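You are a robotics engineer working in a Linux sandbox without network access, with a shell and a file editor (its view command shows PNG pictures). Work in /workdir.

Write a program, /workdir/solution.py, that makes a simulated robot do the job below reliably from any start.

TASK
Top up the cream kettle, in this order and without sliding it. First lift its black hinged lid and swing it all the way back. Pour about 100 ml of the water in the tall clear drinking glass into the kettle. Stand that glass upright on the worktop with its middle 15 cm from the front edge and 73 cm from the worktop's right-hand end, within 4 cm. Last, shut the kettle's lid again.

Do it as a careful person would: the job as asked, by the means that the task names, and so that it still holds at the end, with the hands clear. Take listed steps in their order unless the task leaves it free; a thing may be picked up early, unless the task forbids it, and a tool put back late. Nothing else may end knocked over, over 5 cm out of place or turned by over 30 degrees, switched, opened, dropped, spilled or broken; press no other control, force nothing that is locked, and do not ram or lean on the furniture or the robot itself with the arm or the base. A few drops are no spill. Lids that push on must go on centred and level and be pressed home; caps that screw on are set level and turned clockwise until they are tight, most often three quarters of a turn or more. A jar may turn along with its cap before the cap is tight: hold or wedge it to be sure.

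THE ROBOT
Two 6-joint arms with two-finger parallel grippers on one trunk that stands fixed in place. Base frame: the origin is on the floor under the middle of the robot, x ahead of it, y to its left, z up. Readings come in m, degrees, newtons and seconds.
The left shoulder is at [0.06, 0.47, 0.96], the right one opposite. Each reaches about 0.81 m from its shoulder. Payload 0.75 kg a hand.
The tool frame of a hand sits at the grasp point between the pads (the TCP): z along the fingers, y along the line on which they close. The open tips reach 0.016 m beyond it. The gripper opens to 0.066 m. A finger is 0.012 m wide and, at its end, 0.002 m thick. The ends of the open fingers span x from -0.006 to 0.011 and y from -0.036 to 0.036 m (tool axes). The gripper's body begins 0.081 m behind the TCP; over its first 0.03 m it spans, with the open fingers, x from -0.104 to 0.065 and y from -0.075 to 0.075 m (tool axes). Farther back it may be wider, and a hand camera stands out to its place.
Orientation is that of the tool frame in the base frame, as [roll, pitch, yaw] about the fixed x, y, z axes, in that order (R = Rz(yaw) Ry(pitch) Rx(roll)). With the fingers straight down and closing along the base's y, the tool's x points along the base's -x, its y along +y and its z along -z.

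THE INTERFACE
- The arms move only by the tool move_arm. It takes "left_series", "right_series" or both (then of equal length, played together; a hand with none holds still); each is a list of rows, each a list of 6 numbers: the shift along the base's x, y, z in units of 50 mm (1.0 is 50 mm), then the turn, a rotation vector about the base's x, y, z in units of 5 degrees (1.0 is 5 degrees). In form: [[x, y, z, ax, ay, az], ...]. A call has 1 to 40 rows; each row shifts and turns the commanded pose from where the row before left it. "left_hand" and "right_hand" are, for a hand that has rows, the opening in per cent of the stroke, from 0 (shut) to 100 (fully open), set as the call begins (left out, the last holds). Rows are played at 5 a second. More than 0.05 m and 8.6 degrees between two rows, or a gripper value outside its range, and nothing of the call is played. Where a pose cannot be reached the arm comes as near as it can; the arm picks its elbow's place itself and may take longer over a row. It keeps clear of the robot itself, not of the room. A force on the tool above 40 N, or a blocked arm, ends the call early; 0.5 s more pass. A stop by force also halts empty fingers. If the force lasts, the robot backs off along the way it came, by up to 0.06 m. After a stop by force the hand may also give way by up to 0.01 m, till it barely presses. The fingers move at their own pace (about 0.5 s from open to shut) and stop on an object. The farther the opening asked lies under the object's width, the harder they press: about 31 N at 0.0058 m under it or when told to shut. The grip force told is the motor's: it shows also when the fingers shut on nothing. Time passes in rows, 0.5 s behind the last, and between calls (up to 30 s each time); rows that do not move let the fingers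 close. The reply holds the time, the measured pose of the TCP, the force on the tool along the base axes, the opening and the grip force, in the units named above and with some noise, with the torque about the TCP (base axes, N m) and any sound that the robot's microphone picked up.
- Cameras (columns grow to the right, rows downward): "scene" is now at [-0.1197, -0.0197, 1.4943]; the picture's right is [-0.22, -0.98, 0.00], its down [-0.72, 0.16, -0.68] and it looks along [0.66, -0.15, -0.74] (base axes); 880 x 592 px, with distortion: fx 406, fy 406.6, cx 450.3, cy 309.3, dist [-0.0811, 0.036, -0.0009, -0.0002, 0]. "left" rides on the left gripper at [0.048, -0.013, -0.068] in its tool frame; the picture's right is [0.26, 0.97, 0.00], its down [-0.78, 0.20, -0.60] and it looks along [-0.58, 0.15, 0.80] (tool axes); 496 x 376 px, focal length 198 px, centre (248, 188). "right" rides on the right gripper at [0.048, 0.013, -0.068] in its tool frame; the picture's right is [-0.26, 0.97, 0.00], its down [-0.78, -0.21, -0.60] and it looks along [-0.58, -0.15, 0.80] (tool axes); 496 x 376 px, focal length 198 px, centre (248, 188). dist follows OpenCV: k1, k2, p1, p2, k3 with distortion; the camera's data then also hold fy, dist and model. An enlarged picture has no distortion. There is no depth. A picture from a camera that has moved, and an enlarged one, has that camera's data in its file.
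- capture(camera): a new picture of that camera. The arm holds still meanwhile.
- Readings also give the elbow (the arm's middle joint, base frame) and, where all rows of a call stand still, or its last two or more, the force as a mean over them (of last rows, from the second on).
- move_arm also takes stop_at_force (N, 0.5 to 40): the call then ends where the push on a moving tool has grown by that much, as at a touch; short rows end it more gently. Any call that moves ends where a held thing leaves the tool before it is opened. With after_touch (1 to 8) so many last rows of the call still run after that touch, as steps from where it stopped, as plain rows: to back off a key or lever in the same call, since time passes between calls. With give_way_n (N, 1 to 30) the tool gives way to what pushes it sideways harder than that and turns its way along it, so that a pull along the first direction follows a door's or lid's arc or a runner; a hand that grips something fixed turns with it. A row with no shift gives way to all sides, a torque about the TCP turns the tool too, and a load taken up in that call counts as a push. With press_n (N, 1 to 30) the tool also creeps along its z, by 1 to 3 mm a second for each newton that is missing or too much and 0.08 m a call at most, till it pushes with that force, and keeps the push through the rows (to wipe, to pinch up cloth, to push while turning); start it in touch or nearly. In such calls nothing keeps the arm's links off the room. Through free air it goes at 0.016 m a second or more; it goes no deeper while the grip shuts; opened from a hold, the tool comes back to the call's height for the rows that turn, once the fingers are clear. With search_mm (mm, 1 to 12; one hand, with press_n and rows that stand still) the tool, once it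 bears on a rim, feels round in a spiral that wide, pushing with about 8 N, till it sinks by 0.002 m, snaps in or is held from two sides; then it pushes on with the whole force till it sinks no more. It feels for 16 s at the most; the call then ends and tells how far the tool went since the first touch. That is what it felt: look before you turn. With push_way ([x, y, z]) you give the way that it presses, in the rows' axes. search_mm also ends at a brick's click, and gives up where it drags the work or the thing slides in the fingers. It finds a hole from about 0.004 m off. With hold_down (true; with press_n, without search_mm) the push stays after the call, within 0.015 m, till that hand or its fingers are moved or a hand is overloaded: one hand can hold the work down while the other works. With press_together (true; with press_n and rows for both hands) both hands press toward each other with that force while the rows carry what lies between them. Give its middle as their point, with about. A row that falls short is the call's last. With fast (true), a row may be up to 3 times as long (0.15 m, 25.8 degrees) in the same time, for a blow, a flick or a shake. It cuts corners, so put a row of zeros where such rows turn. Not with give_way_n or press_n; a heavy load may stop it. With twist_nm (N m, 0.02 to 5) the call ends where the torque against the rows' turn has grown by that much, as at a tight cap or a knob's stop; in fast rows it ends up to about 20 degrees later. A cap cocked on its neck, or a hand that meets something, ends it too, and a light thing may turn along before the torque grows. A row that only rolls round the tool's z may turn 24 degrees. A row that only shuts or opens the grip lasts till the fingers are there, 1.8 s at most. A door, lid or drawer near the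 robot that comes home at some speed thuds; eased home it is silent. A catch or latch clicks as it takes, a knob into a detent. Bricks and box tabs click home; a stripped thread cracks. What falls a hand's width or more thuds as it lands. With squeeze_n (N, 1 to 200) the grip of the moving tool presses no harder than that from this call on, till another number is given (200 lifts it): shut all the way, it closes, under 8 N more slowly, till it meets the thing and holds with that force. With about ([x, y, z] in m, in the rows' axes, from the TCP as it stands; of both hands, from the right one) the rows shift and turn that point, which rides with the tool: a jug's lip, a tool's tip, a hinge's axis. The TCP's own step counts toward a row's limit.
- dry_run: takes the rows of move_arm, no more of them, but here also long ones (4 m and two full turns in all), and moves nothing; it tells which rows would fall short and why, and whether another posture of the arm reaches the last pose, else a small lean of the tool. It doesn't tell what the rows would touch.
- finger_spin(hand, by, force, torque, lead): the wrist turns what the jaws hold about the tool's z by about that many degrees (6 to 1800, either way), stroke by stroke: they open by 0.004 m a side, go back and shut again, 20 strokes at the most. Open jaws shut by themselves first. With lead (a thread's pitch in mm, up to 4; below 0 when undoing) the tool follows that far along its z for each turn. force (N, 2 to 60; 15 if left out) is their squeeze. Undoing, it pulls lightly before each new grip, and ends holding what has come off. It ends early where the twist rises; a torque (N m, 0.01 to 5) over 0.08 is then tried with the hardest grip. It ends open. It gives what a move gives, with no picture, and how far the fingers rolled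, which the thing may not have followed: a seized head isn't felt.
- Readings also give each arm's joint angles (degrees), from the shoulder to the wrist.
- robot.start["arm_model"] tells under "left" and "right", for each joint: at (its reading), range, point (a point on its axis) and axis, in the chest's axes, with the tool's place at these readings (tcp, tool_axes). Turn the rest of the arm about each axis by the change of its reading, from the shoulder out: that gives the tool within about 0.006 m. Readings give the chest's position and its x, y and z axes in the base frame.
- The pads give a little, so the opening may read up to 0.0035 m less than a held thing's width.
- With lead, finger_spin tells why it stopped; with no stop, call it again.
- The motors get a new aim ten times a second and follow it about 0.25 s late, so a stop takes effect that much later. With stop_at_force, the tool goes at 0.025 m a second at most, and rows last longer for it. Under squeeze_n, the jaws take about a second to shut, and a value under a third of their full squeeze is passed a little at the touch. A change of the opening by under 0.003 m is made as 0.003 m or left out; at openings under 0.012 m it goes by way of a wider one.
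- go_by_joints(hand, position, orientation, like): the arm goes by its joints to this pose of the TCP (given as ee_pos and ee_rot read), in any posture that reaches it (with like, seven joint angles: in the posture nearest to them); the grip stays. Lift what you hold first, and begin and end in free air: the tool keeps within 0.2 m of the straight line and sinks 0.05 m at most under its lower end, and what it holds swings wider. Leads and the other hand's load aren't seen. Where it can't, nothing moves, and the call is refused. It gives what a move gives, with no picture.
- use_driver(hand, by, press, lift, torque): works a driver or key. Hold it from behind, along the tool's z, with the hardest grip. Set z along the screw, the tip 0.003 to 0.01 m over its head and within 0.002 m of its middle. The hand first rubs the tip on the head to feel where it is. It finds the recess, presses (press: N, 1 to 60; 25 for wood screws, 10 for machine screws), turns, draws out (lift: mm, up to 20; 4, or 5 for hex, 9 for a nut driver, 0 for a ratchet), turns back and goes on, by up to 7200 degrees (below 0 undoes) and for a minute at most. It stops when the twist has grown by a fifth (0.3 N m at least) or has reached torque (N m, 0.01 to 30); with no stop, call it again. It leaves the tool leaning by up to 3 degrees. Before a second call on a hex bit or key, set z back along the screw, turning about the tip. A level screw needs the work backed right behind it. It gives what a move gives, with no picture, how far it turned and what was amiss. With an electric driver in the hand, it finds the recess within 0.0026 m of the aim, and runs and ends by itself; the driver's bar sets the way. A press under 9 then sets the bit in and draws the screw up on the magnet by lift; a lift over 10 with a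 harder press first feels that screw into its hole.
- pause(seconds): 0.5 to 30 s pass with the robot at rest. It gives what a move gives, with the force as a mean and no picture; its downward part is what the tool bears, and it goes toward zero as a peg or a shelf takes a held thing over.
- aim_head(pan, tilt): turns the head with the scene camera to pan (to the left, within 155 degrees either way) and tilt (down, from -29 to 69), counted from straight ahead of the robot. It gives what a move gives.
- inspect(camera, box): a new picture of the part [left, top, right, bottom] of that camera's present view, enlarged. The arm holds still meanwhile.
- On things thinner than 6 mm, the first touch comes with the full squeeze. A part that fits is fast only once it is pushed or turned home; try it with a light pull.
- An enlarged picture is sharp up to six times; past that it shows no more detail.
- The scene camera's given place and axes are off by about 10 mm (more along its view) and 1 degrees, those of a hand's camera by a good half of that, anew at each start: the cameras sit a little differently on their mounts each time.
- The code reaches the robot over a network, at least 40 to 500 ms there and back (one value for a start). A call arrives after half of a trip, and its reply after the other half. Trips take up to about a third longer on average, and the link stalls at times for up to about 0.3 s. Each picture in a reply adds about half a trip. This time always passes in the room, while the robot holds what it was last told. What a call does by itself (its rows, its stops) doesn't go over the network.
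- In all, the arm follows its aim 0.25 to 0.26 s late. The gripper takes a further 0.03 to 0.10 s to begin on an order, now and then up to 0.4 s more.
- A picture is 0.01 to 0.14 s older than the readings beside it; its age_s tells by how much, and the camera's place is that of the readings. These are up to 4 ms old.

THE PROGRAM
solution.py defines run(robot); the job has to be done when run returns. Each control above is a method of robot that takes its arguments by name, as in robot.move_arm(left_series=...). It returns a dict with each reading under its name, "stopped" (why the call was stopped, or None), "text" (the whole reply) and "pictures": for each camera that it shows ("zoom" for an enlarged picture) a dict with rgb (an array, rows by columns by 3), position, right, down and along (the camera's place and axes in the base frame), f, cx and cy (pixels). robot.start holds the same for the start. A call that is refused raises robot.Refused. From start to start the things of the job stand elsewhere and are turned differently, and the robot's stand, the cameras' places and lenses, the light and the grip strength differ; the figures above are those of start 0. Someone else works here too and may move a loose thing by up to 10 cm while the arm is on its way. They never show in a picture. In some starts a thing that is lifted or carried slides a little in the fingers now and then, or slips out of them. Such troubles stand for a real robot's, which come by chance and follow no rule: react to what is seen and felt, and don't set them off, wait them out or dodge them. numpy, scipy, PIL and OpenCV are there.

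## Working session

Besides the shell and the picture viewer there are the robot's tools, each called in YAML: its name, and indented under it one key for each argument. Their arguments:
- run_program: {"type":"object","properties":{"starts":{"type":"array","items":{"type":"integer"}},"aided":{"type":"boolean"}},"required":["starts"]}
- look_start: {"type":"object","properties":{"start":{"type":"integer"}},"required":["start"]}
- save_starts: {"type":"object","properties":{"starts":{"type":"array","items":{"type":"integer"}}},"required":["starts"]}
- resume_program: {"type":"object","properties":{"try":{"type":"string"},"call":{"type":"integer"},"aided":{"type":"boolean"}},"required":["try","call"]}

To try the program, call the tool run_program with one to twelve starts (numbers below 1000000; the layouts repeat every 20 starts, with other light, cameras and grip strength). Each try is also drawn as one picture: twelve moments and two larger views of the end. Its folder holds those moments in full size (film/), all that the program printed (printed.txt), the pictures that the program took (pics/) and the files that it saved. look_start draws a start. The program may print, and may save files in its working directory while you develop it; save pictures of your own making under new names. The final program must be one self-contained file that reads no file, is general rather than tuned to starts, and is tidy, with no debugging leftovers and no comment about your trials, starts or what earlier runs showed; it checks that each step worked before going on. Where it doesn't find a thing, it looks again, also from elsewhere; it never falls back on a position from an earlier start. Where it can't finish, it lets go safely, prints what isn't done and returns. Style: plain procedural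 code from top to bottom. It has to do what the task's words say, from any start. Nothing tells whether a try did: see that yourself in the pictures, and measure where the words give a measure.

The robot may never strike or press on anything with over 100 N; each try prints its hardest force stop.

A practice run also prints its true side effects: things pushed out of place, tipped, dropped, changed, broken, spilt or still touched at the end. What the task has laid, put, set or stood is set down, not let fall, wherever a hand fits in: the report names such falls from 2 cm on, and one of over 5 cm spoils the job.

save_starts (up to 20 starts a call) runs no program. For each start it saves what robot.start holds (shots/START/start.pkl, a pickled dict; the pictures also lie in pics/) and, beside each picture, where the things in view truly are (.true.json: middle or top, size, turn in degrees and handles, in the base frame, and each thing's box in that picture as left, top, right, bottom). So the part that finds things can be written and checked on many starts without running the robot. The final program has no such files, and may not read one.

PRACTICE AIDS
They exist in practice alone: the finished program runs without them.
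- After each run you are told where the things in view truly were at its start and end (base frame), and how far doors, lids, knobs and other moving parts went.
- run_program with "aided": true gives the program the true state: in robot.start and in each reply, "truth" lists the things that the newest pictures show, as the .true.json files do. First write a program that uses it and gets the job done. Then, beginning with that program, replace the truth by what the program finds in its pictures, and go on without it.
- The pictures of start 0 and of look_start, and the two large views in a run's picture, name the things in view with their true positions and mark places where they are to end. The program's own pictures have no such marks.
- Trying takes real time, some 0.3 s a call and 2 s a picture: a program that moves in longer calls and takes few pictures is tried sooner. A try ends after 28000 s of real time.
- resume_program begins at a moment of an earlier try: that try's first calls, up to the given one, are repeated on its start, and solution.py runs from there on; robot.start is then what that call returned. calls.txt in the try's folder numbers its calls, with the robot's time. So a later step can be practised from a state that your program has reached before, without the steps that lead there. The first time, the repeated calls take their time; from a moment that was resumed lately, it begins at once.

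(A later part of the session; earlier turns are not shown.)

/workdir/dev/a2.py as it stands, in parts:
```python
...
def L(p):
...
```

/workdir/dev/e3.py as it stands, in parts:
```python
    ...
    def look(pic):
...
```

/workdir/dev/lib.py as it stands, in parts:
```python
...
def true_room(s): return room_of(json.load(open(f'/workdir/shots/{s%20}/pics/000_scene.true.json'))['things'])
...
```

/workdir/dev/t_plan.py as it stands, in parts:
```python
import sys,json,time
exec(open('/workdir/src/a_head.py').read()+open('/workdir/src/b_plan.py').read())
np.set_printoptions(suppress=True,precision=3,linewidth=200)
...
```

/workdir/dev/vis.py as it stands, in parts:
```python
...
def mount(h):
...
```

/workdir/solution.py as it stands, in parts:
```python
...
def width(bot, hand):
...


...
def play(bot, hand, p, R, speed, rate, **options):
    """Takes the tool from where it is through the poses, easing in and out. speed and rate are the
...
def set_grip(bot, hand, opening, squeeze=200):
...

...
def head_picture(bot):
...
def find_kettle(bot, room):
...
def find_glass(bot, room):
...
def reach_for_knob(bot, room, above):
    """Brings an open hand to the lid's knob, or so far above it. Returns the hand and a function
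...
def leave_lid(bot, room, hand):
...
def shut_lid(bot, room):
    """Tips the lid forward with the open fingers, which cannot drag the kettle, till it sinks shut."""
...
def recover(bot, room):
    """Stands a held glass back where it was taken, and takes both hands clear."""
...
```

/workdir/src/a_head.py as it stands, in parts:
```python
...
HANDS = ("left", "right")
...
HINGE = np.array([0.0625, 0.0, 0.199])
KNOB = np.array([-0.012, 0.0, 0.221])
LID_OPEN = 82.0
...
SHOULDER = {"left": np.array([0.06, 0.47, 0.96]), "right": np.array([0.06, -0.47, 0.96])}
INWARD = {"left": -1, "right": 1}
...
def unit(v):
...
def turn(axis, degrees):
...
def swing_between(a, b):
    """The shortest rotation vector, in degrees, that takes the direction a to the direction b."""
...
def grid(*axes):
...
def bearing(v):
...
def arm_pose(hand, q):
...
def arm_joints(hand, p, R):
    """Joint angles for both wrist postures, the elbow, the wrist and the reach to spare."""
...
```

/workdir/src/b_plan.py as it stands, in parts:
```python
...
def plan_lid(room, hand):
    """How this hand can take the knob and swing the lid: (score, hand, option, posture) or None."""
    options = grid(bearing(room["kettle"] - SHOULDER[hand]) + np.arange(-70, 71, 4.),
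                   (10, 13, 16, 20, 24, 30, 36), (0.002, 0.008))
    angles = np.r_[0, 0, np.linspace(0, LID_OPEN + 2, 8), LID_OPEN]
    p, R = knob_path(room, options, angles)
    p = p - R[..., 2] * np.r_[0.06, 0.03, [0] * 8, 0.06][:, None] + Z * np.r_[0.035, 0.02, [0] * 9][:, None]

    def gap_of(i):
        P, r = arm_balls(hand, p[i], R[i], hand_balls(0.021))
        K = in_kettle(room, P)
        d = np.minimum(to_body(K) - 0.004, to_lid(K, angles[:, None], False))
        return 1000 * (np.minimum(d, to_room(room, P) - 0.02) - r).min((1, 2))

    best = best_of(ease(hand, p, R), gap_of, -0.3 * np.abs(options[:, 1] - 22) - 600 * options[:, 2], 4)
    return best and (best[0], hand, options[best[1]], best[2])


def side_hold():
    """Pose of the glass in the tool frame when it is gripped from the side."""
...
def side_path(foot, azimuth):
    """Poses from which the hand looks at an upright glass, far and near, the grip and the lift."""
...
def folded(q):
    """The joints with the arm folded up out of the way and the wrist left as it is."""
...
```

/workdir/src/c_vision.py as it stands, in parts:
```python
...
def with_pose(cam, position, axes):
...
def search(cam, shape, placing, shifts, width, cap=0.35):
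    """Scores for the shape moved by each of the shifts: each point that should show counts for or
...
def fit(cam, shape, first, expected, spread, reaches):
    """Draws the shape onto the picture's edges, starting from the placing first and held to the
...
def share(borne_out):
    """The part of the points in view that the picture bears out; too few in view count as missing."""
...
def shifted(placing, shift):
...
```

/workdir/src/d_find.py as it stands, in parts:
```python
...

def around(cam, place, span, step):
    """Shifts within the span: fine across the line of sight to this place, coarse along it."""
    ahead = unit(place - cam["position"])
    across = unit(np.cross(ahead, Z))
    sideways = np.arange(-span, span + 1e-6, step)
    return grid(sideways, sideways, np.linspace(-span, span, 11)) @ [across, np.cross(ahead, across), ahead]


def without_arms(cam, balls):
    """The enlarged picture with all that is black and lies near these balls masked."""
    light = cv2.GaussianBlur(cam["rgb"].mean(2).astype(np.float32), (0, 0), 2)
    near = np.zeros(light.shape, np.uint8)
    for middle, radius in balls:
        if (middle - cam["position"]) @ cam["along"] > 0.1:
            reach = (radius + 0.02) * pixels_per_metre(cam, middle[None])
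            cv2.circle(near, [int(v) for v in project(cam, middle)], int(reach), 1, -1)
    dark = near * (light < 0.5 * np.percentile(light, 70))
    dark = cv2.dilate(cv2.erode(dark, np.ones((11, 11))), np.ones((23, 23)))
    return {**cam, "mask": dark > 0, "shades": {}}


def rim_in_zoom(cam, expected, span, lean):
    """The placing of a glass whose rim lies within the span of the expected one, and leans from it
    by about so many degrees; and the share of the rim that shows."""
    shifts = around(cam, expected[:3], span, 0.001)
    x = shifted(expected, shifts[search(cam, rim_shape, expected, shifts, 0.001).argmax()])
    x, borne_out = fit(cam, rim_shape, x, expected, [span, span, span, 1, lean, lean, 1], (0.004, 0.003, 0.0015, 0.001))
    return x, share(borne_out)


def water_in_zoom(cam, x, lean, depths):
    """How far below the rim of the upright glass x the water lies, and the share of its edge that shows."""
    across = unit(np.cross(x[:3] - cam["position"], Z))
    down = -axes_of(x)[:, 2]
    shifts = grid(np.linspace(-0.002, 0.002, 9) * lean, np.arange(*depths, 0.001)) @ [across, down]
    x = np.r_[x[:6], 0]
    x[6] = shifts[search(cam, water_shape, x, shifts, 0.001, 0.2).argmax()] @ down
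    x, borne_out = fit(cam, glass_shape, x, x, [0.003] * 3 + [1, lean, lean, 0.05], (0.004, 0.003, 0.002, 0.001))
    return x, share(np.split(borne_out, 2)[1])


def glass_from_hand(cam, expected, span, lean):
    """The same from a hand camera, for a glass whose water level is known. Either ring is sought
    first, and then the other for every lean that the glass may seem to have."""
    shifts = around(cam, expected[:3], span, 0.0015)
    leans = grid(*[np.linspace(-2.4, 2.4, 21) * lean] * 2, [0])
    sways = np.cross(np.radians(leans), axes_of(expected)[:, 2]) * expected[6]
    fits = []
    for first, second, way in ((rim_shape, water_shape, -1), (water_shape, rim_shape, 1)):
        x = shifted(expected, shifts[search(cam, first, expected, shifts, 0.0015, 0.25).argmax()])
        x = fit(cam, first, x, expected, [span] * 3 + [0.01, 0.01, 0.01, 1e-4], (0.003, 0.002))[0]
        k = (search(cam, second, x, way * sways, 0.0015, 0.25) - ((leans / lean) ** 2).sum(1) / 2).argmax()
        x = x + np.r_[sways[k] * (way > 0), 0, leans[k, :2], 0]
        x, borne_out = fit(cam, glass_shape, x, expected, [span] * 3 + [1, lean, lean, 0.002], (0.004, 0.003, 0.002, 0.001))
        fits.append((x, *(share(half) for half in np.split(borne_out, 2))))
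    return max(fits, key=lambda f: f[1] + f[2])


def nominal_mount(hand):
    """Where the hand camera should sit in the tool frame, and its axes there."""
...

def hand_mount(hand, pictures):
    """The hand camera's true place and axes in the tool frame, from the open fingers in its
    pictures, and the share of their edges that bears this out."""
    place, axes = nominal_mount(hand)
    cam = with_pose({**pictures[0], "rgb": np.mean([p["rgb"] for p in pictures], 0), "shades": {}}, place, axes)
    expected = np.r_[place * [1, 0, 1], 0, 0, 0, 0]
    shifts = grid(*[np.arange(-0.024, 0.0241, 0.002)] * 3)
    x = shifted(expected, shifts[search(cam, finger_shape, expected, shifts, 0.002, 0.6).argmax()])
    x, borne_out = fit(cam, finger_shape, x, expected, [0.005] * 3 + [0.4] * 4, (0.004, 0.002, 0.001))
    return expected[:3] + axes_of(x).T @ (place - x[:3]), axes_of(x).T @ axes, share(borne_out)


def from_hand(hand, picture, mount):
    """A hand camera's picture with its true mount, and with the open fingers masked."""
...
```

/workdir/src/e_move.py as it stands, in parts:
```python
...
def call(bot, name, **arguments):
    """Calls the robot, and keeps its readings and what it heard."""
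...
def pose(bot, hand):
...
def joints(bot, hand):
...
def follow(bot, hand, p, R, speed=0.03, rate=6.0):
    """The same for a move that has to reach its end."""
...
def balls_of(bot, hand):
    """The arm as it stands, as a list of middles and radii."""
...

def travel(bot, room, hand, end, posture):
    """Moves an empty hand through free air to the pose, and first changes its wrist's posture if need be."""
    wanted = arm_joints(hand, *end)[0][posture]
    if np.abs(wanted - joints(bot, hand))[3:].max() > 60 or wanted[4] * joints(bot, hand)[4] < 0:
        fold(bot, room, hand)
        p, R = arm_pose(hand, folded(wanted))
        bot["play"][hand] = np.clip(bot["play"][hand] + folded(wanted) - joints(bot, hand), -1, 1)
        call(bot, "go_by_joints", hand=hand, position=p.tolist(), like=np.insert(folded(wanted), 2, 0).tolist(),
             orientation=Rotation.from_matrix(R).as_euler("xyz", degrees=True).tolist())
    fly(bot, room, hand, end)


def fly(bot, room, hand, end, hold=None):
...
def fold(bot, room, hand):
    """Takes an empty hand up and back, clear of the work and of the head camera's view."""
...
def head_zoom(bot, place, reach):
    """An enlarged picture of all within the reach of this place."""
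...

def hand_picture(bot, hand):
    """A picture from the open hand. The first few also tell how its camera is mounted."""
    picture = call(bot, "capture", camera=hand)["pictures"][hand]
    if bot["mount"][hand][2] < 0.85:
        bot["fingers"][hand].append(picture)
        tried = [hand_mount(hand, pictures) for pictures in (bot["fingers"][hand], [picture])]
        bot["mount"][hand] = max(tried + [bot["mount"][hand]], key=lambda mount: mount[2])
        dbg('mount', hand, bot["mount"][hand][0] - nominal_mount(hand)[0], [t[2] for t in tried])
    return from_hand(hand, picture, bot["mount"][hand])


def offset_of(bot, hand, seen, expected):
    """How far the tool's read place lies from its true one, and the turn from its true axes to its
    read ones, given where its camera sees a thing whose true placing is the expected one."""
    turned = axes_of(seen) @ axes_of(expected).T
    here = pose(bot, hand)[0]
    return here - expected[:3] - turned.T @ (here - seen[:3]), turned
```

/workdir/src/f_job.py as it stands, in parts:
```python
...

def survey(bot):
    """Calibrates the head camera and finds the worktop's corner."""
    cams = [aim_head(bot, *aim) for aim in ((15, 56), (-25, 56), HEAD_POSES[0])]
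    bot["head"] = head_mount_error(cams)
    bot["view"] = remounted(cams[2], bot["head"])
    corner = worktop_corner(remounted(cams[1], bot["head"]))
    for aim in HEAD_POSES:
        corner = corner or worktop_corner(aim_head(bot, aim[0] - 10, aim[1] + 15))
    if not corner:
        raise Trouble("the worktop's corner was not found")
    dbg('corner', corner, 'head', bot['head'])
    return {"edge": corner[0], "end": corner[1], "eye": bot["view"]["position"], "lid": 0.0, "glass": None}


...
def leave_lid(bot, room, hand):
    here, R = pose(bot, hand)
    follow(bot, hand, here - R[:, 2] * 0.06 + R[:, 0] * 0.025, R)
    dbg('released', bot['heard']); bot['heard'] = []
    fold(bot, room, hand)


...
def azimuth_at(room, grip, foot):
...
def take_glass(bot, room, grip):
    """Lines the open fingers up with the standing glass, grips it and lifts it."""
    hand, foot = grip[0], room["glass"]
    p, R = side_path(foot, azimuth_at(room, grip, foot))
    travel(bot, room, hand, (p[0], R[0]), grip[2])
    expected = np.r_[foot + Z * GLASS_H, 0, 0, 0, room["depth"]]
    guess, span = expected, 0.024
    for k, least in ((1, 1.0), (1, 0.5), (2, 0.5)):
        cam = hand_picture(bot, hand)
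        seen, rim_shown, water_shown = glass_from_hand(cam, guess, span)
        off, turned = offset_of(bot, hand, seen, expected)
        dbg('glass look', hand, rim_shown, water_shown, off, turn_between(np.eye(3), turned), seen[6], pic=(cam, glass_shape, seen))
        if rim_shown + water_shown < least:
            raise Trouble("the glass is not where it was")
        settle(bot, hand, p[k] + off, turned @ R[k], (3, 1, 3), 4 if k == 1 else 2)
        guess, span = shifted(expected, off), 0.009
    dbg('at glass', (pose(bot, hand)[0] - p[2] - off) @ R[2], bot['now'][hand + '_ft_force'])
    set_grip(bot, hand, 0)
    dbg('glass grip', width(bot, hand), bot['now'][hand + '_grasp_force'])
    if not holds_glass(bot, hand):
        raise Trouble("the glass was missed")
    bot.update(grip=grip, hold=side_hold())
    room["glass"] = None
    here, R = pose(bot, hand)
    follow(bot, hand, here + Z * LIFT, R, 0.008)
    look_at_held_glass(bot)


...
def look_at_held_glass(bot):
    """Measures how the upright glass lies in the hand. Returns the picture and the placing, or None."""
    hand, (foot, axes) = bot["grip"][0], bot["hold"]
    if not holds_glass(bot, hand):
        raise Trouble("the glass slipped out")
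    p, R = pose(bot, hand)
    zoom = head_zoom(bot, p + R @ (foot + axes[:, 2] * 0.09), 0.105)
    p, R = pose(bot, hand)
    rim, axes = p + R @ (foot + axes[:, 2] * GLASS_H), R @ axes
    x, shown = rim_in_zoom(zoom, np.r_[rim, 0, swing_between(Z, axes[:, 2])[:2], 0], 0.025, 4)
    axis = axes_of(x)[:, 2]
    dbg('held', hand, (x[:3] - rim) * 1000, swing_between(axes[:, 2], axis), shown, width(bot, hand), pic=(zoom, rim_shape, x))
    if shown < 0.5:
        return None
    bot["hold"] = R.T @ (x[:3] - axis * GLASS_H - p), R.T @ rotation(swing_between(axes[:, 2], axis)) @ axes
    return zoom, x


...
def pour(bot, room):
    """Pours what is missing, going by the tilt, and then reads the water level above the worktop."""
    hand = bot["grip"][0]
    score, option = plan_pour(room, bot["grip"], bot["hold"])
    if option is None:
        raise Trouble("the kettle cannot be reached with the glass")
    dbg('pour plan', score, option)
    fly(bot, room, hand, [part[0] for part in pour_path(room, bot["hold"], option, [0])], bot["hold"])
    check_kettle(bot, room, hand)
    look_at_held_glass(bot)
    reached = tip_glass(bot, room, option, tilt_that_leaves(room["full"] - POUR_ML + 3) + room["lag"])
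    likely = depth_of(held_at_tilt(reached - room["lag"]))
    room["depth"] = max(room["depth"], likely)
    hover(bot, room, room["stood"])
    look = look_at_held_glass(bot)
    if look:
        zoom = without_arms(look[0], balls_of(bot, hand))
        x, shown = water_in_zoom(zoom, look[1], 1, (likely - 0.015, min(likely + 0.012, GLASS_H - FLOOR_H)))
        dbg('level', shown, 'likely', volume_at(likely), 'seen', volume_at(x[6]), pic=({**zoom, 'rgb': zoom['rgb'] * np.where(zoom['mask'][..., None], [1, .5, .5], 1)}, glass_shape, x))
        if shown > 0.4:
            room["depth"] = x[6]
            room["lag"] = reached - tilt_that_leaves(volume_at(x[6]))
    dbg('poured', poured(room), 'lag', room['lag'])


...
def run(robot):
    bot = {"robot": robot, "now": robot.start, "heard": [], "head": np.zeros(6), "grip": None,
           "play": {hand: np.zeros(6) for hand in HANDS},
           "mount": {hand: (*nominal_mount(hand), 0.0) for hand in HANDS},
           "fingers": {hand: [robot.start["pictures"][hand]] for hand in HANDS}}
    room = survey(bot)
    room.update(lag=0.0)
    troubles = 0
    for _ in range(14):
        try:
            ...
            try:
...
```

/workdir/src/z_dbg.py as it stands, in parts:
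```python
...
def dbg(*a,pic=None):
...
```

View /workdir/pics/z.png

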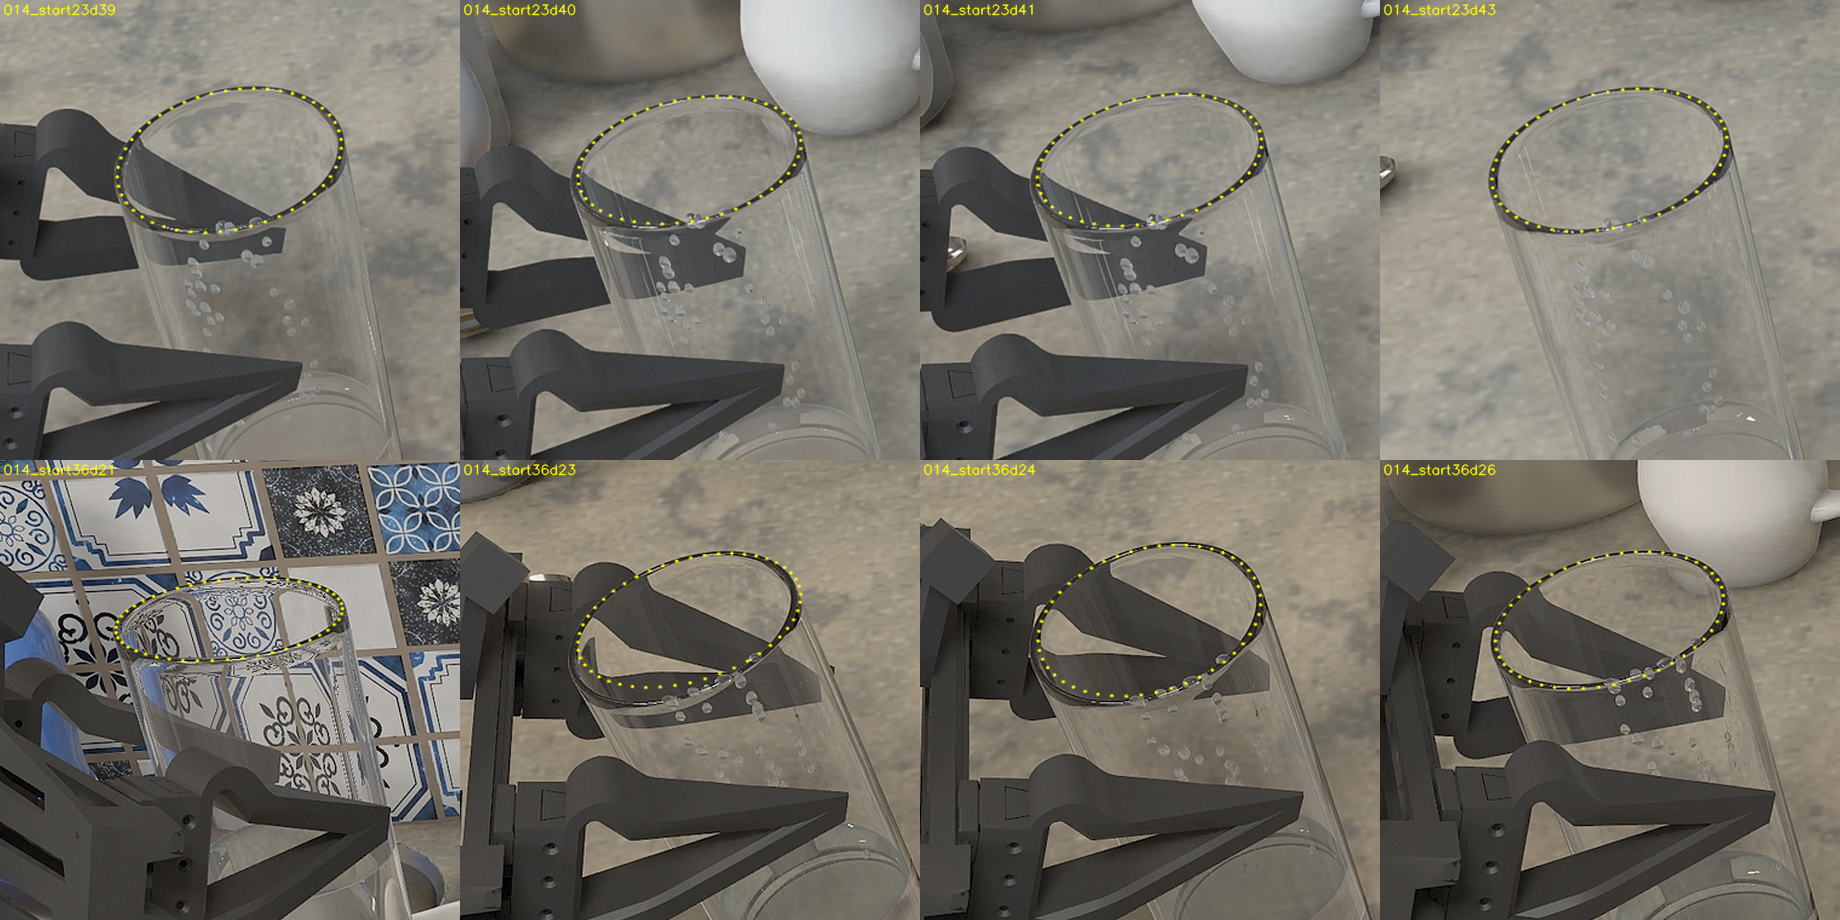

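```bash
cd /workdir/dev && cat > a19.py <<'E'
from a2 import *
import re
# replay the chain of held looks: prior = previous estimate carried by the hand
def masked(c):
    return without_arms(c,[(c['position']+c['along']*.7,.3)])
def rimfit(cam,expected,sp,ln):
    shifts=around(cam,expected[:3],.025,.001)
    pen=0 if sp>.01 else (np.linalg.norm(shifts,axis=1)/.012)**2
    x=shifted(expected,shifts[(search(cam,rim_shape,expected,shifts,.001)-pen).argmax()])
    x,ok=fit(cam,rim_shape,x,expected,[sp]*3+[1,ln,ln,1],(.004,.003,.0015,.001))
    return x,share(ok),np.isfinite(ok).sum()
for run in ('013_start1','014_start20','014_start23','014_start32','014_start33','014_start36'):
    print(run)
    for l in open(f'../runs/{run}/log.txt'):
        m=re.match(r'\[\d+\] (d\d+) held \w+ \[(.*?)\] \[(.*?)\]',l)
        if re.search(r'd\d+ glass \[|down',l): print('   ',l[:70].strip())
        if not m: continue
        c,x=L(f'../runs/{run}/{m[1]}')
        if 'rgb' not in c: continue
        d=np.array(m[2].split(),float)/1000; dl=np.array(m[3].split(),float)
        e=x-np.r_[d,0,dl[:2],0]; ah=unit(x[:3]-c['position']); out=f'  {m[1]} old along {d@ah*1000:5.1f} lean {dl[:2].round(1)}'
        for cam,sp,ln in ((masked(c),.025,4),(masked(c),.002,.5)):
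            y,sh,n=rimfit(cam,e,sp,ln); out+=f' | {(y-e)[:3]@ah*1000:5.1f} {(y-e)[4:6].round(1)} {sh:.2f}/{n}'
        print(out)
E
python3 a19.py
```

```text
013_start1
    [10] d02 glass [ 0.3459 -0.3569  1.0592  0.0003 -0.1105 -0.247   0.063
    [26] d06 glass [ 0.346  -0.357   1.059   0.0002 -0.1066 -0.2322  0.063
  d10 old along   0.0 lean [-0.4 -0.3] |   0.4 [-0.4 -0.3] 0.93/41 |  -0.2 [-0.1 -0.2] 0.93/41
  d11 old along  -0.0 lean [ 0.2 -1.1] |  -0.1 [ 0.1 -0.9] 1.00/43 |  -0.2 [ 0.2 -0.2] 1.00/43
  d12 old along  -0.0 lean [-0.3  0.1] |  -0.2 [-0.3  0.1] 1.00/43 |  -0.1 [-0. -0.] 1.00/43
    [45] down [ 0.0002 -0.0002 -0.0043] [-1.9, -1.8, 4.2]
    [52] d14 glass [ 0.3091  0.0701  1.06    0.0004  0.1399 -0.2305  0.064
  d18 old along   0.0 lean [ 0.1 -2.1] |  -3.3 [ 0.8 -2. ] 0.99/19 |  -0.1 [ 0.1 -0.1] 0.85/20
  d19 old along   0.0 lean [-0.1  1. ] |  -1.8 [-0.2  1.1] 0.93/45 |   0.1 [-0.1  0.2] 0.93/45
  d21 old along  -0.0 lean [-0.2 -1.3] |  -1.2 [ 0.7 -0.4] 1.00/20 |  -0.1 [ 0.1 -0.1] 1.00/20
  d22 old along  -0.0 lean [-0.4 -0.4] |   1.2 [0.9 0.7] 1.00/20 |  -0.0 [0. 0.] 1.00/20
  d24 old along   0.0 lean [-0.6  1.6] |  -1.2 [-0.7  1.6] 0.86/43 |  -0.2 [-0.1  0. ] 0.75/44
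  d26 old along  -0.0 lean [-0.2 -1.7] |  -1.5 [ 0.8 -0.6] 0.99/19 |  -0.2 [ 0.1 -0.1] 1.00/20
  d27 old along  -0.0 lean [-0.1 -0. ] |  -0.3 [0.8 0.2] 0.99/19 |  -0.0 [ 0. -0.] 0.99/19
  d29 old along   0.0 lean [-0.2  0.8] |  -0.9 [0.2 0.5] 1.00/30 |   0.1 [0.1 0. ] 1.00/29
  d30 old along  -0.0 lean [-0.1 -0. ] |  -1.1 [ 0.3 -0.2] 1.00/25 |  -0.1 [0. 0.] 1.00/25
    [92] down [-0.0011 -0.0006 -0.0051] [-4.2, -1.1, -1.1]
    [99] d32 glass [ 0.3849  0.1484  1.0587  0.0004  0.1488 -0.102   0.099
    [112] d36 glass [ 0.3847  0.1483  1.0589  0.0003  0.1293 -0.0793  0.09
014_start20
    [10] d02 glass [ 0.4501 -0.2512  1.0584  0.0002 -0.0401 -0.2117  0.066
    [27] d07 glass [ 0.4501 -0.2511  1.0585  0.0001 -0.0302 -0.2167  0.066
  d11 old along   9.8 lean [-1.3  0.1] |  11.6 [-1.3 -0.1] 1.00/29 |   0.0 [0. 0.] 0.30/27
  d13 old along  -2.5 lean [0.9 0. ] |   0.0 [ 0.8 -0.4] 0.86/37 |   0.3 [0.2 0. ] 0.89/37
  d15 old along   2.4 lean [-0.4 -0.1] |   8.3 [-0.9 -0.4] 0.97/30 |   0.0 [-0.1 -0.1] 1.00/29
  d16 old along   2.1 lean [-0.4 -0.1] |   8.8 [-0.9 -0.2] 1.00/29 |   0.0 [-0.1 -0.1] 1.00/29
  d18 old along  -0.7 lean [ 1.4 -0.1] |  -0.3 [ 1.3 -0.2] 0.96/47 |   0.1 [ 0.2 -0. ] 0.96/48
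  d19 old along   6.9 lean [0.5 0.2] |   6.8 [0.5 0.2] 0.92/48 |   0.4 [-0.1  0.1] 0.98/48
    [58] down [ 0.0005 -0.0005 -0.0081] [7.8, 13.1, -2.0]
    [65] d21 glass [ 0.3395  0.1841  1.0584 -0.0001  0.1724 -0.0664  0.103
    [77] d26 glass [ 0.3396  0.1841  1.0583 -0.      0.148  -0.0747  0.103
    [84] d30 glass [ 0.3399  0.1843  1.058  -0.0001  0.1299 -0.0905  0.103
    [95] d35 glass [ 0.3397  0.1842  1.0582  0.      0.1377 -0.083   0.103
014_start23
    [10] d02 glass [ 0.4617 -0.3735  1.0585  0.0002 -0.0677  0.032   0.080
    [27] d07 glass [ 0.4614 -0.3734  1.0588  0.0002 -0.0504  0.0224  0.080
  d11 old along  12.3 lean [-1.2 -1.4] |  17.1 [-1.8 -1.2] 0.94/35 |  -0.0 [-0. -0.] 0.13/38
  d13 old along  -4.4 lean [ 1.5 -0.5] |  -4.2 [ 1.3 -0.5] 0.80/40 |  -0.0 [-0.1 -0. ] 0.42/40
  d15 old along   5.7 lean [-0.6  0.5] |   9.4 [-1.1  0.8] 0.89/38 |  -0.0 [-0.1  0.1] 0.82/38
  d16 old along   2.3 lean [-0.4  0.6] |   3.8 [-0.5  0.6] 0.86/36 |   0.2 [-0.   0.1] 0.86/36
  d19 old along -11.6 lean [2.  0.4] |  -3.7 [1.6 0.3] 0.78/41 |  -0.1 [-0. -0.] 0.46/41
  d21 old along  10.9 lean [-1.4  0.2] |  13.1 [-1.8  0.5] 0.89/38 |  -0.0 [-0.1  0. ] 0.69/39
  d22 old along   0.5 lean [-0.4  0.4] |   4.9 [-0.8  0.6] 0.89/35 |   0.1 [-0.1  0.1] 0.88/34
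  d24 old along   4.0 lean [-0.2  0.1] |   4.9 [-0.3  0.1] 0.85/39 |   0.4 [0.  0.1] 0.89/38
  d25 old along   4.1 lean [-0.3  0. ] |   5.7 [-0.5  0.4] 0.91/35 |   0.2 [-0.   0.1] 0.91/35
    [69] down [ 0.0006 -0.001  -0.008 ] [0.7, 1.4, 6.4]
    [76] d27 glass [ 0.4441 -0.362   1.0586  0.0005 -0.1127  0.1457  0.119
  d31 old along   7.7 lean [-1.1  0.5] |  10.1 [-1.2  0.5] 0.90/40 |  -0.0 [-0. -0.] 0.04/45
  d32 old along  -8.0 lean [ 1.5 -1.9] |  -6.8 [ 1.2 -1.7] 0.95/43 |   0.0 [0. 0.] 0.15/40
  d33 old along   0.1 lean [0.1 0. ] |   1.5 [ 0.  -0.1] 0.95/42 |   0.1 [0. 0.] 0.95/42
    [96] down [-0.0009 -0.0006 -0.0001] [0.8, 3.0, 2.2]
    [103] d35 glass [ 0.4095  0.1294  1.0573  0.0004  0.2148 -0.1418  0.12
  d39 old along   0.4 lean [-0.4 -2. ] |  10.0 [ 0.6 -2. ] 1.00/29 |   0.0 [-0. -0.] 0.08/26
  d40 old along  15.4 lean [ 1.  -0.1] |   9.1 [ 0.3 -0.2] 0.94/33 |   0.3 [-0.1  0. ] 0.94/33
  d41 old along   3.6 lean [-0.1 -0.4] |   0.0 [-0.3 -0.3] 1.00/33 |   0.1 [-0.1 -0. ] 1.00/33
    [122] down [ 0.0001  0.0007 -0.0094] [0.1, -1.4, 3.7]
    [129] d43 glass [ 0.4739  0.1462  1.0584 -0.      0.0901 -0.1631  0.12
    [142] d47 glass [ 0.4745  0.1463  1.0579 -0.      0.112  -0.1293  0.12
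014_start32
    [10] d02 glass [ 0.5273 -0.3491  1.0586  0.0001  0.0112 -0.15    0.072
    [27] d07 glass [ 0.5274 -0.3491  1.0585  0.0001  0.001  -0.1487  0.072
    [40] d12 glass [ 0.5273 -0.3491  1.0586  0.0001  0.0141 -0.1428  0.072
  d16 old along   2.1 lean [-1.4 -1.7] |  12.8 [-2.1 -1.7] 0.91/33 |   0.0 [0. 0.] 0.17/35
  d18 old along  -4.3 lean [-0.1  0. ] |  -3.3 [-0.5  0.2] 0.84/38 |  -0.0 [-0.1 -0. ] 0.84/38
  d20 old along   4.7 lean [ 0.6 -0.4] |  15.5 [-0.1 -0.5] 0.97/31 |   0.2 [0.1 0. ] 1.00/31
  d21 old along   1.7 lean [ 0.1 -0.2] |   9.6 [-0.5 -0.1] 0.94/31 |   0.1 [ 0. -0.] 0.90/31
  d23 old along   1.3 lean [ 0.1 -0.2] |   8.4 [-0.6 -0.1] 0.89/36 |   0.2 [-0.1  0. ] 0.89/36
  d24 old along   1.2 lean [-0.  -0.2] |  10.1 [-0.9  0.1] 0.91/33 |   0.1 [-0.1 -0.1] 0.88/32
    [69] down [-0.0006  0.0008 -0.0064] [0.4, -1.8, 5.4]
    [76] d26 glass [ 0.524  -0.3416  1.0596 -0.0001 -0.008  -0.0758  0.107
    [89] d31 glass [ 0.5239 -0.3415  1.0597 -0.     -0.0047 -0.0703  0.107
    [101] d36 glass [ 0.5238 -0.3415  1.0597 -0.      0.0066 -0.0728  0.10
014_start33
    [10] d02 glass [ 0.4121 -0.1669  1.0591 -0.0005 -0.1686 -0.2736  0.071
    [27] d07 glass [ 0.412  -0.1668  1.0592 -0.0008 -0.2009 -0.2743  0.071
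    [40] d12 glass [ 0.412  -0.1669  1.0592 -0.0005 -0.1764 -0.2726  0.071
    [58] d17 glass [ 0.4119 -0.1668  1.0593 -0.0009 -0.2129 -0.256   0.071
  d21 old along   3.5 lean [0.1 0.3] |   4.8 [0.  0.5] 0.93/45 |  -0.1 [-0. -0.] 0.30/44
  d22 old along  -2.4 lean [-0.2 -0.8] |  -2.4 [-0.2 -0.8] 0.92/48 |  -0.8 [ 0.2 -0.4] 0.90/48
  d23 old along  -2.2 lean [-0.3  0.1] |  -2.2 [-0.3  0.1] 0.98/48 |   0.0 [-0.  0.] 0.98/48
    [77] down [ 0.0006 -0.0039  0.0026] [1.5, -0.5, 0.7]
    [84] d25 glass [ 0.3098  0.1954  1.0586 -0.0001  0.1622 -0.3264  0.072
014_start36
    [10] d02 glass [ 0.5077 -0.2373  1.0585  0.     -0.0324 -0.1612  0.078
    [27] d07 glass [ 0.5076 -0.2373  1.0585 -0.     -0.0082 -0.1592  0.078
  d11 old along  10.9 lean [0.8 0.6] |  11.6 [0.6 0.6] 0.95/44 |   0.1 [ 0.  -0.2] 0.79/43
  d12 old along  -5.5 lean [ 0.6 -1.6] |  -3.6 [ 0.2 -1.8] 1.00/43 |   0.0 [ 0. -0.] 0.10/48
  d13 old along   0.6 lean [0.  0.2] |   1.4 [-0.3  0. ] 1.00/42 |   0.3 [-0.1  0.1] 1.00/42
    [47] down [-0.0009  0.0006 -0.0047] [0.1, 3.4, 3.5]
    [54] d15 glass [ 0.4103  0.1297  1.0584  0.0004  0.1395 -0.1732  0.078
  d19 old along   1.6 lean [-1.  -0.7] |   3.6 [-1.7 -2.3] 1.00/26 |  -0.0 [-0. -0.] 0.00/27
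  d21 old along   6.1 lean [0.3 0.9] |   6.2 [0.3 0.9] 0.85/48 |  -0.0 [ 0.  -0.1] 0.42/48
  d23 old along  16.0 lean [-1.9  1.2] |   1.0 [-0.3 -0.5] 0.74/23 |  -0.0 [ 0. -0.] 0.04/25
  d24 old along   8.1 lean [-0.7 -3.3] |  -0.7 [-0.4 -2.8] 0.99/19 |   0.1 [-0.  0.] 0.89/19
  d26 old along -13.7 lean [-2.6 -1.5] | -19.7 [-2.5 -1.1] 0.93/30 |  -0.1 [-0.1 -0.1] 0.88/26
  d27 old along  -3.8 lean [-0.5 -0. ] |  -6.6 [-0.1  0.3] 0.94/31 |  -0.2 [-0.1 -0. ] 0.94/31
    [82] down [ 0.0012 -0.0002 -0.0044] [2.0, 0.7, 4.8]
    [89] d29 glass [ 0.4849  0.1489  1.0582 -0.      0.0224 -0.2103  0.113
    [102] d33 glass [ 0.4849  0.1488  1.0582  0.0001  0.0262 -0.1857  0.11
```

```bash
cd /workdir && python3 - <<'E'
def sub(path,old,new):
    s=open(path).read(); assert old in s,(path,old[:60]); open(path,'w').write(s.replace(old,new))
def between(path,a,b,new):
    s=open(path).read(); i=s.index(a); j=s.index(b,i); open(path,'w').write(s[:i]+new+s[j:])
D='src/d_find.py'; E_='src/e_move.py'; F='src/f_job.py'
between(D,'def around(','def without_arms','''def around(cam, place, span, step, distances):
    """Shifts within the span across the line of sight to this place, at these distances along it."""
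    ahead = unit(place - cam["position"])
    across = unit(np.cross(ahead, Z))
    sideways = np.arange(-span, span + 1e-6, step)
    return grid(sideways, sideways, distances) @ [across, np.cross(ahead, across), ahead]


''')
between(D,'def rim_in_zoom','def water_in_zoom','''def rim_in_zoom(cam, expected, span, lean):
    """The placing of a glass whose rim lies within the span of the expected one, and leans from it
    by about so many degrees; and the share of the rim that shows. The picture says little of its distance."""
    shifts = around(cam, expected[:3], span, 0.001, [0])
    x = shifted(expected, shifts[search(cam, rim_shape, expected, shifts, 0.001).argmax()])
    x, borne_out = fit(cam, rim_shape, x, x, [0.0015] * 3 + [1, lean, lean, 1], (0.003, 0.002, 0.0015, 0.001))
    return x, share(borne_out)


''')
sub(D,'shifts = around(cam, expected[:3], span, 0.0015)','shifts = around(cam, expected[:3], span, 0.0015, np.linspace(-span, span, 11))')
between(D,'def hand_mount','    expected = np.r_[place *','''def hand_mount(hand, picture):
    """The hand camera's true place and axes in the tool frame, from the open fingers in its
    picture, and the share of their edges that bears this out."""
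    place, axes = nominal_mount(hand)
    cam = with_pose({**picture, "shades": {}}, place, axes)
''')
between(E_,'def hand_picture','def offset_of','''def hand_picture(bot, hand):
    return from_hand(hand, call(bot, "capture", camera=hand)["pictures"][hand], bot["mount"][hand])


''')
between(E_,'def travel','def fly','''def go_by_joints(bot, hand, q):
    p, R = arm_pose(hand, q)
    bot["play"][hand] = np.clip(bot["play"][hand] + q - joints(bot, hand), -1, 1)
    call(bot, "go_by_joints", hand=hand, position=p.tolist(), like=np.insert(q, 2, 0).tolist(),
         orientation=Rotation.from_matrix(R).as_euler("xyz", degrees=True).tolist())


def travel(bot, room, hand, end, posture):
    """Moves an empty hand through free air to the pose. If its wrist has to be set another way for
    that, this is done first with the arm folded; where there is no direct way, by a straight wrist."""
    wanted = folded(arm_joints(hand, *end)[0][posture])
    if np.abs(wanted - joints(bot, hand))[3:].max() > 60 or wanted[4] * joints(bot, hand)[4] < 0:
        fold(bot, room, hand)
        try:
            go_by_joints(bot, hand, wanted)
        except bot["robot"].Refused:
            dbg('REFUSED', joints(bot, hand), wanted)
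            for q in (folded(joints(bot, hand)), wanted):
                go_by_joints(bot, hand, np.r_[q[:4], 8 * np.sign(q[4]), q[5]])
            go_by_joints(bot, hand, wanted)
    fly(bot, room, hand, end)


''')
sub(F,'''def survey(bot):''','''def calibrate_hand(bot, hand):
    """Finds how the hand camera is mounted, turning the hand till its fingers show against a light ground."""
    mounts = [hand_mount(hand, bot["robot"].start["pictures"][hand])]
    while mounts[-1][2] < 0.85 and len(mounts) < 4:
        here, R = pose(bot, hand)
        follow(bot, hand, here + Z * 0.01, turn(Z, 25 * INWARD[hand]) @ R)
        mounts.append(hand_mount(hand, call(bot, "capture", camera=hand)["pictures"][hand]))
    dbg('mount', hand, [((m[0] - nominal_mount(hand)[0]).round(4), round(float(m[2]), 2)) for m in mounts])
    return max(mounts, key=lambda mount: mount[2])


def survey(bot):''')
sub(F,'''           "play": {hand: np.zeros(6) for hand in HANDS},
           "mount": {hand: (*nominal_mount(hand), 0.0) for hand in HANDS},
           "fingers": {hand: [robot.start["pictures"][hand]] for hand in HANDS}}
    room = survey(bot)
''','''           "play": {hand: np.zeros(6) for hand in HANDS}}
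    room = survey(bot)
    bot["mount"] = {hand: calibrate_hand(bot, hand) for hand in HANDS}
''')
sub(F,'''    guess, span = expected, 0.024
    for k, least in ((1, 1.0), (1, 0.5), (2, 0.5)):
        cam = hand_picture(bot, hand)
        seen, rim_shown, water_shown = glass_from_hand(cam, guess, span)
''','''    seen = expected
    for k, span, lean, least in ((1, 0.027, 4, 0.9), (1, 0.009, 1, 0.45), (2, 0.009, 1, 0.45)):
        cam = hand_picture(bot, hand)
        seen, rim_shown, water_shown = glass_from_hand(cam, np.r_[seen[:6], expected[6]], span, lean)
''')
sub(F,'''        guess, span = shifted(expected, off), 0.009
''','')
sub(F,'''    p, R = side_path(foot, azimuth_at(room, grip, foot))
    travel''','''    azimuth = azimuth_at(room, grip, foot)
    p, R = side_path(foot, azimuth)
    travel''')
sub(F,'''    bot.update(grip=grip, hold=side_hold())
    room["glass"] = None
    here, R = pose(bot, hand)
''','''    here, R = pose(bot, hand)
    bot.update(grip=grip, hold=(R.T @ (foot - here), R.T @ turn(Z, azimuth)))
    room["glass"] = None
''')
sub(F,'''    zoom = head_zoom(bot, p + R @ (foot + axes[:, 2] * 0.09), 0.105)
''','''    zoom = without_arms(head_zoom(bot, p + R @ (foot + axes[:, 2] * 0.09), 0.105), balls_of(bot, hand))
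''')
sub(F,'swing_between(Z, axes[:, 2])[:2], 0], 0.025, 4)','swing_between(Z, axes[:, 2])[:2], 0], 0.025, 2)')
sub(F,'''        zoom = without_arms(look[0], balls_of(bot, hand))
        x, shown = water_in_zoom(zoom, look[1], 1,''','''        zoom, x = look
        x, shown = water_in_zoom(zoom, x, 1,''')
E
grep -n "Refused" -r runs/014_start33/printed.txt | head -3; tail -5 runs/014_start33/calls.txt | cut -c1-400
```

```text
31:Refused: it found no way there; nothing moved
80 153.3 s move_arm
81 153.6 s capture
82 154.1 s inspect
83 155.0 s capture
84 155.7 s inspect
```

```bash
cd /workdir && python3 - <<'E'
def sub(path,old,new):
    s=open(path).read(); assert old in s,(path,old[:60]); open(path,'w').write(s.replace(old,new))
sub('src/a_head.py','KNOB = np.array([-0.012, 0.0, 0.221])','KNOB = np.array([-0.012, 0.0, 0.2195])')
sub('src/b_plan.py','np.linspace(0, LID_OPEN + 2, 8), LID_OPEN]','np.linspace(0, LID_OPEN + 6, 8), LID_OPEN + 6]')
E
cat dev/t_marg.py; cat > dev/t_lid.py <<'E'
from lib import *
for s in range(20):
    room=true_room(s); out=[]
    for h in HANDS:
        p=plan_lid(room,h); out.append(f'{h} '+('-' if not p else f'{p[0]:.1f} az{p[2][0]-bearing(room["kettle"]-SHOULDER[h]):.0f} pitch{p[2][1]:.0f} tip{p[2][2]*1000:.0f} post{p[3]}'))
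    print(s,round(room['yaw']),' | '.join(out))
E
cd dev && python3 t_lid.py
```

```text
from lib import *
for s in range(20):
    room=true_room(s)
    _,hand,opt,post=max([p for p in (plan_lid(room,h) for h in HANDS) if p],key=lambda p:p[0])
    ang=np.linspace(0,87,8); p,R=knob_path(room,opt,ang); axes=R[0]
    q,_,_,sp=arm_joints(hand,p,R)
    P,r=arm_balls(hand,p,R,hand_balls(.021)); K=in_kettle(room,P)
    print(s,hand,opt[2],'pitch',round(float(-np.degrees(np.arcsin(axes[2,2])))),'az-yaw',round(float((bearing(axes[:,2])-room['yaw']+180)%360-180)),'spare',(sp*1000).round()[[0,3,7]],'q5',q[post][:,4].round()[[0,3,7]],'body',round(1000*float((to_body(K)-r).min())),'lid',round(1000*float((to_lid(K,ang[:,None],False)-r).min())),'room',round(1000*float((to_room(room,P)-r).min())))
for s in (3,16,13,15,17):
    room={**true_room(s),'lid':82,'glass':None}
    res=[(plan_pour(room,g,side_hold()),g) for g in GRIPS]
    res.sort(key=lambda r:-r[0][0])
    for (sc,o),g in res[:2]:
        if o is None: continue
        p,R=pour_path(room,side_hold(),o,np.array([0,20,40,60,72,86]))
        print(s,g,round(float(sc),1),o,'spare',(arm_joints(g[0],p,R)[3]*1000).round(),'gap',gaps(room,g[0],p,R,loaded_balls(side_hold())).round())
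0 68 left 12.2 az26 pitch13 tip8 post0 | right -
1 -70 left - | right 17.0 az-54 pitch16 tip2 post0
2 -24 left - | right 18.2 az30 pitch20 tip2 post1
3 -165 left 11.8 az10 pitch24 tip8 post1 | right 18.2 az42 pitch20 tip2 post0
4 27 left 18.2 az-26 pitch20 tip2 post0 | right -
5 -107 left - | right 18.2 az-50 pitch20 tip2 post0
6 21 left -4.2 az-30 pitch13 tip8 post0 | right -
7 92 left 18.2 az38 pitch20 tip2 post0 | right 5.4 az-70 pitch16 tip2 post0
8 20 left 12.3 az-18 pitch13 tip8 post1 | right -
9 19 left 18.2 az-14 pitch20 tip2 post1 | right -20.9 az70 pitch13 tip2 post0
10 133 left 14.9 az-50 pitch16 tip2 post0 | right 18.2 az-18 pitch20 tip2 post1
11 -104 left 17.0 az50 pitch16 tip2 post1 | right 15.5 az-34 pitch20 tip2 post0
12 79 left 4.0 az18 pitch13 tip8 post0 | right -
13 -156 left 17.0 az-42 pitch20 tip2 post0 | right -
14 96 left 14.7 az26 pitch16 tip2 post0 | right -27.3 az-58 pitch10 tip8 post1
15 104 left 10.6 az26 pitch16 tip8 post0 | right -
16 -142 left 18.2 az22 pitch20 tip2 post0 | right -
17 135 left - | right 18.2 az-22 pitch20 tip2 post1
18 68 left 17.0 az34 pitch16 tip2 post0 | right -
19 -95 left - | right 18.2 az-46 pitch20 tip2 post0
```

```bash
cd /workdir && cat > dev/x_lid.py <<'E'

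def open2(bot, room, V):
    hand, swing = reach_for_knob(bot, room, 0)
    set_grip(bot, hand, 0, V['s1'])
    w = [width(bot, hand)]
    follow(bot, hand, *swing(0, V['mid']), 0.01, 3.5)
    w.append(width(bot, hand))
    st = play(bot, hand, *swing(V['mid'], V['end']), V['speed'], V['rate'], squeeze_n=V['s2'])
    w.append(width(bot, hand))
    dbg('swung', hand, w, st, bot['now'][hand + '_grasp_force'], bot['heard'], pic=(call(bot, "capture", camera=hand)["pictures"][hand], None, None))
    set_grip(bot, hand, 100)
    room["lid"] = LID_OPEN
    leave_lid(bot, room, hand)
def run(robot):
    bot = {"robot": robot, "now": robot.start, "heard": [], "head": np.zeros(6), "grip": None, "play": {hand: np.zeros(6) for hand in HANDS}}
    room = survey(bot); bot["mount"] = {hand: calibrate_hand(bot, hand) for hand in HANDS}
    find_kettle(bot, room); find_glass(bot, room)
    dice = np.random.default_rng(int(abs(room['yaw']) * 1000))
    for i in dice.permutation(len(VARIANTS)):
        V = VARIANTS[i]
        try:
            for what in ('open', 'shut'):
                k0, y0 = room['kettle'], room['yaw']
                if what == 'open': open2(bot, room, V)
                elif room['lid']: shut_lid(bot, room)
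                find_kettle(bot, room)
                dbg('RESULT', i, what, 'lid', room['lid'], 'moved', np.linalg.norm(room['kettle'] - k0) * 1000, room['yaw'] - y0)
        except Trouble as t:
            dbg('TROUBLE', i, t, pic=(head_picture(bot), None, None))
            try: recover(bot, room); find_kettle(bot, room)
            except Trouble as t: dbg('TROUBLE2', t); return
    for hand in HANDS:
        fold(bot, room, hand)
        for _ in range(3):
            wanted = folded(np.r_[0, 0, 0, dice.uniform(-150, 150), dice.choice([-1, 1]) * dice.uniform(25, 100), dice.uniform(-160, 160)])
            try:
                go_by_joints(bot, hand, wanted); how = 'direct'
            except robot.Refused:
                how = 'via'
                try:
                    for q in (folded(joints(bot, hand)), wanted):
                        go_by_joints(bot, hand, np.r_[q[:4], 8 * np.sign(q[4]), q[5]]); how += str((joints(bot, hand) - np.r_[q[:4], 8 * np.sign(q[4]), q[5]]).round()[3:])
                    go_by_joints(bot, hand, wanted)
                except robot.Refused as e:
                    how += ' REFUSED ' + str(e)
            dbg('WRIST', hand, how, wanted[3:].round(), (joints(bot, hand) - wanted).round())
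VARIANTS = [dict(s1=4, mid=74, s2=1, end=90, speed=.003, rate=2), dict(s1=4, mid=12, s2=1.5, end=92, speed=.008, rate=3), dict(s1=2, mid=12, s2=1, end=92, speed=.008, rate=3)]
E
cat src/[a-z]_*.py dev/x_lid.py > solution.py && python3 -m py_compile solution.py
```

```text
(no output)
```

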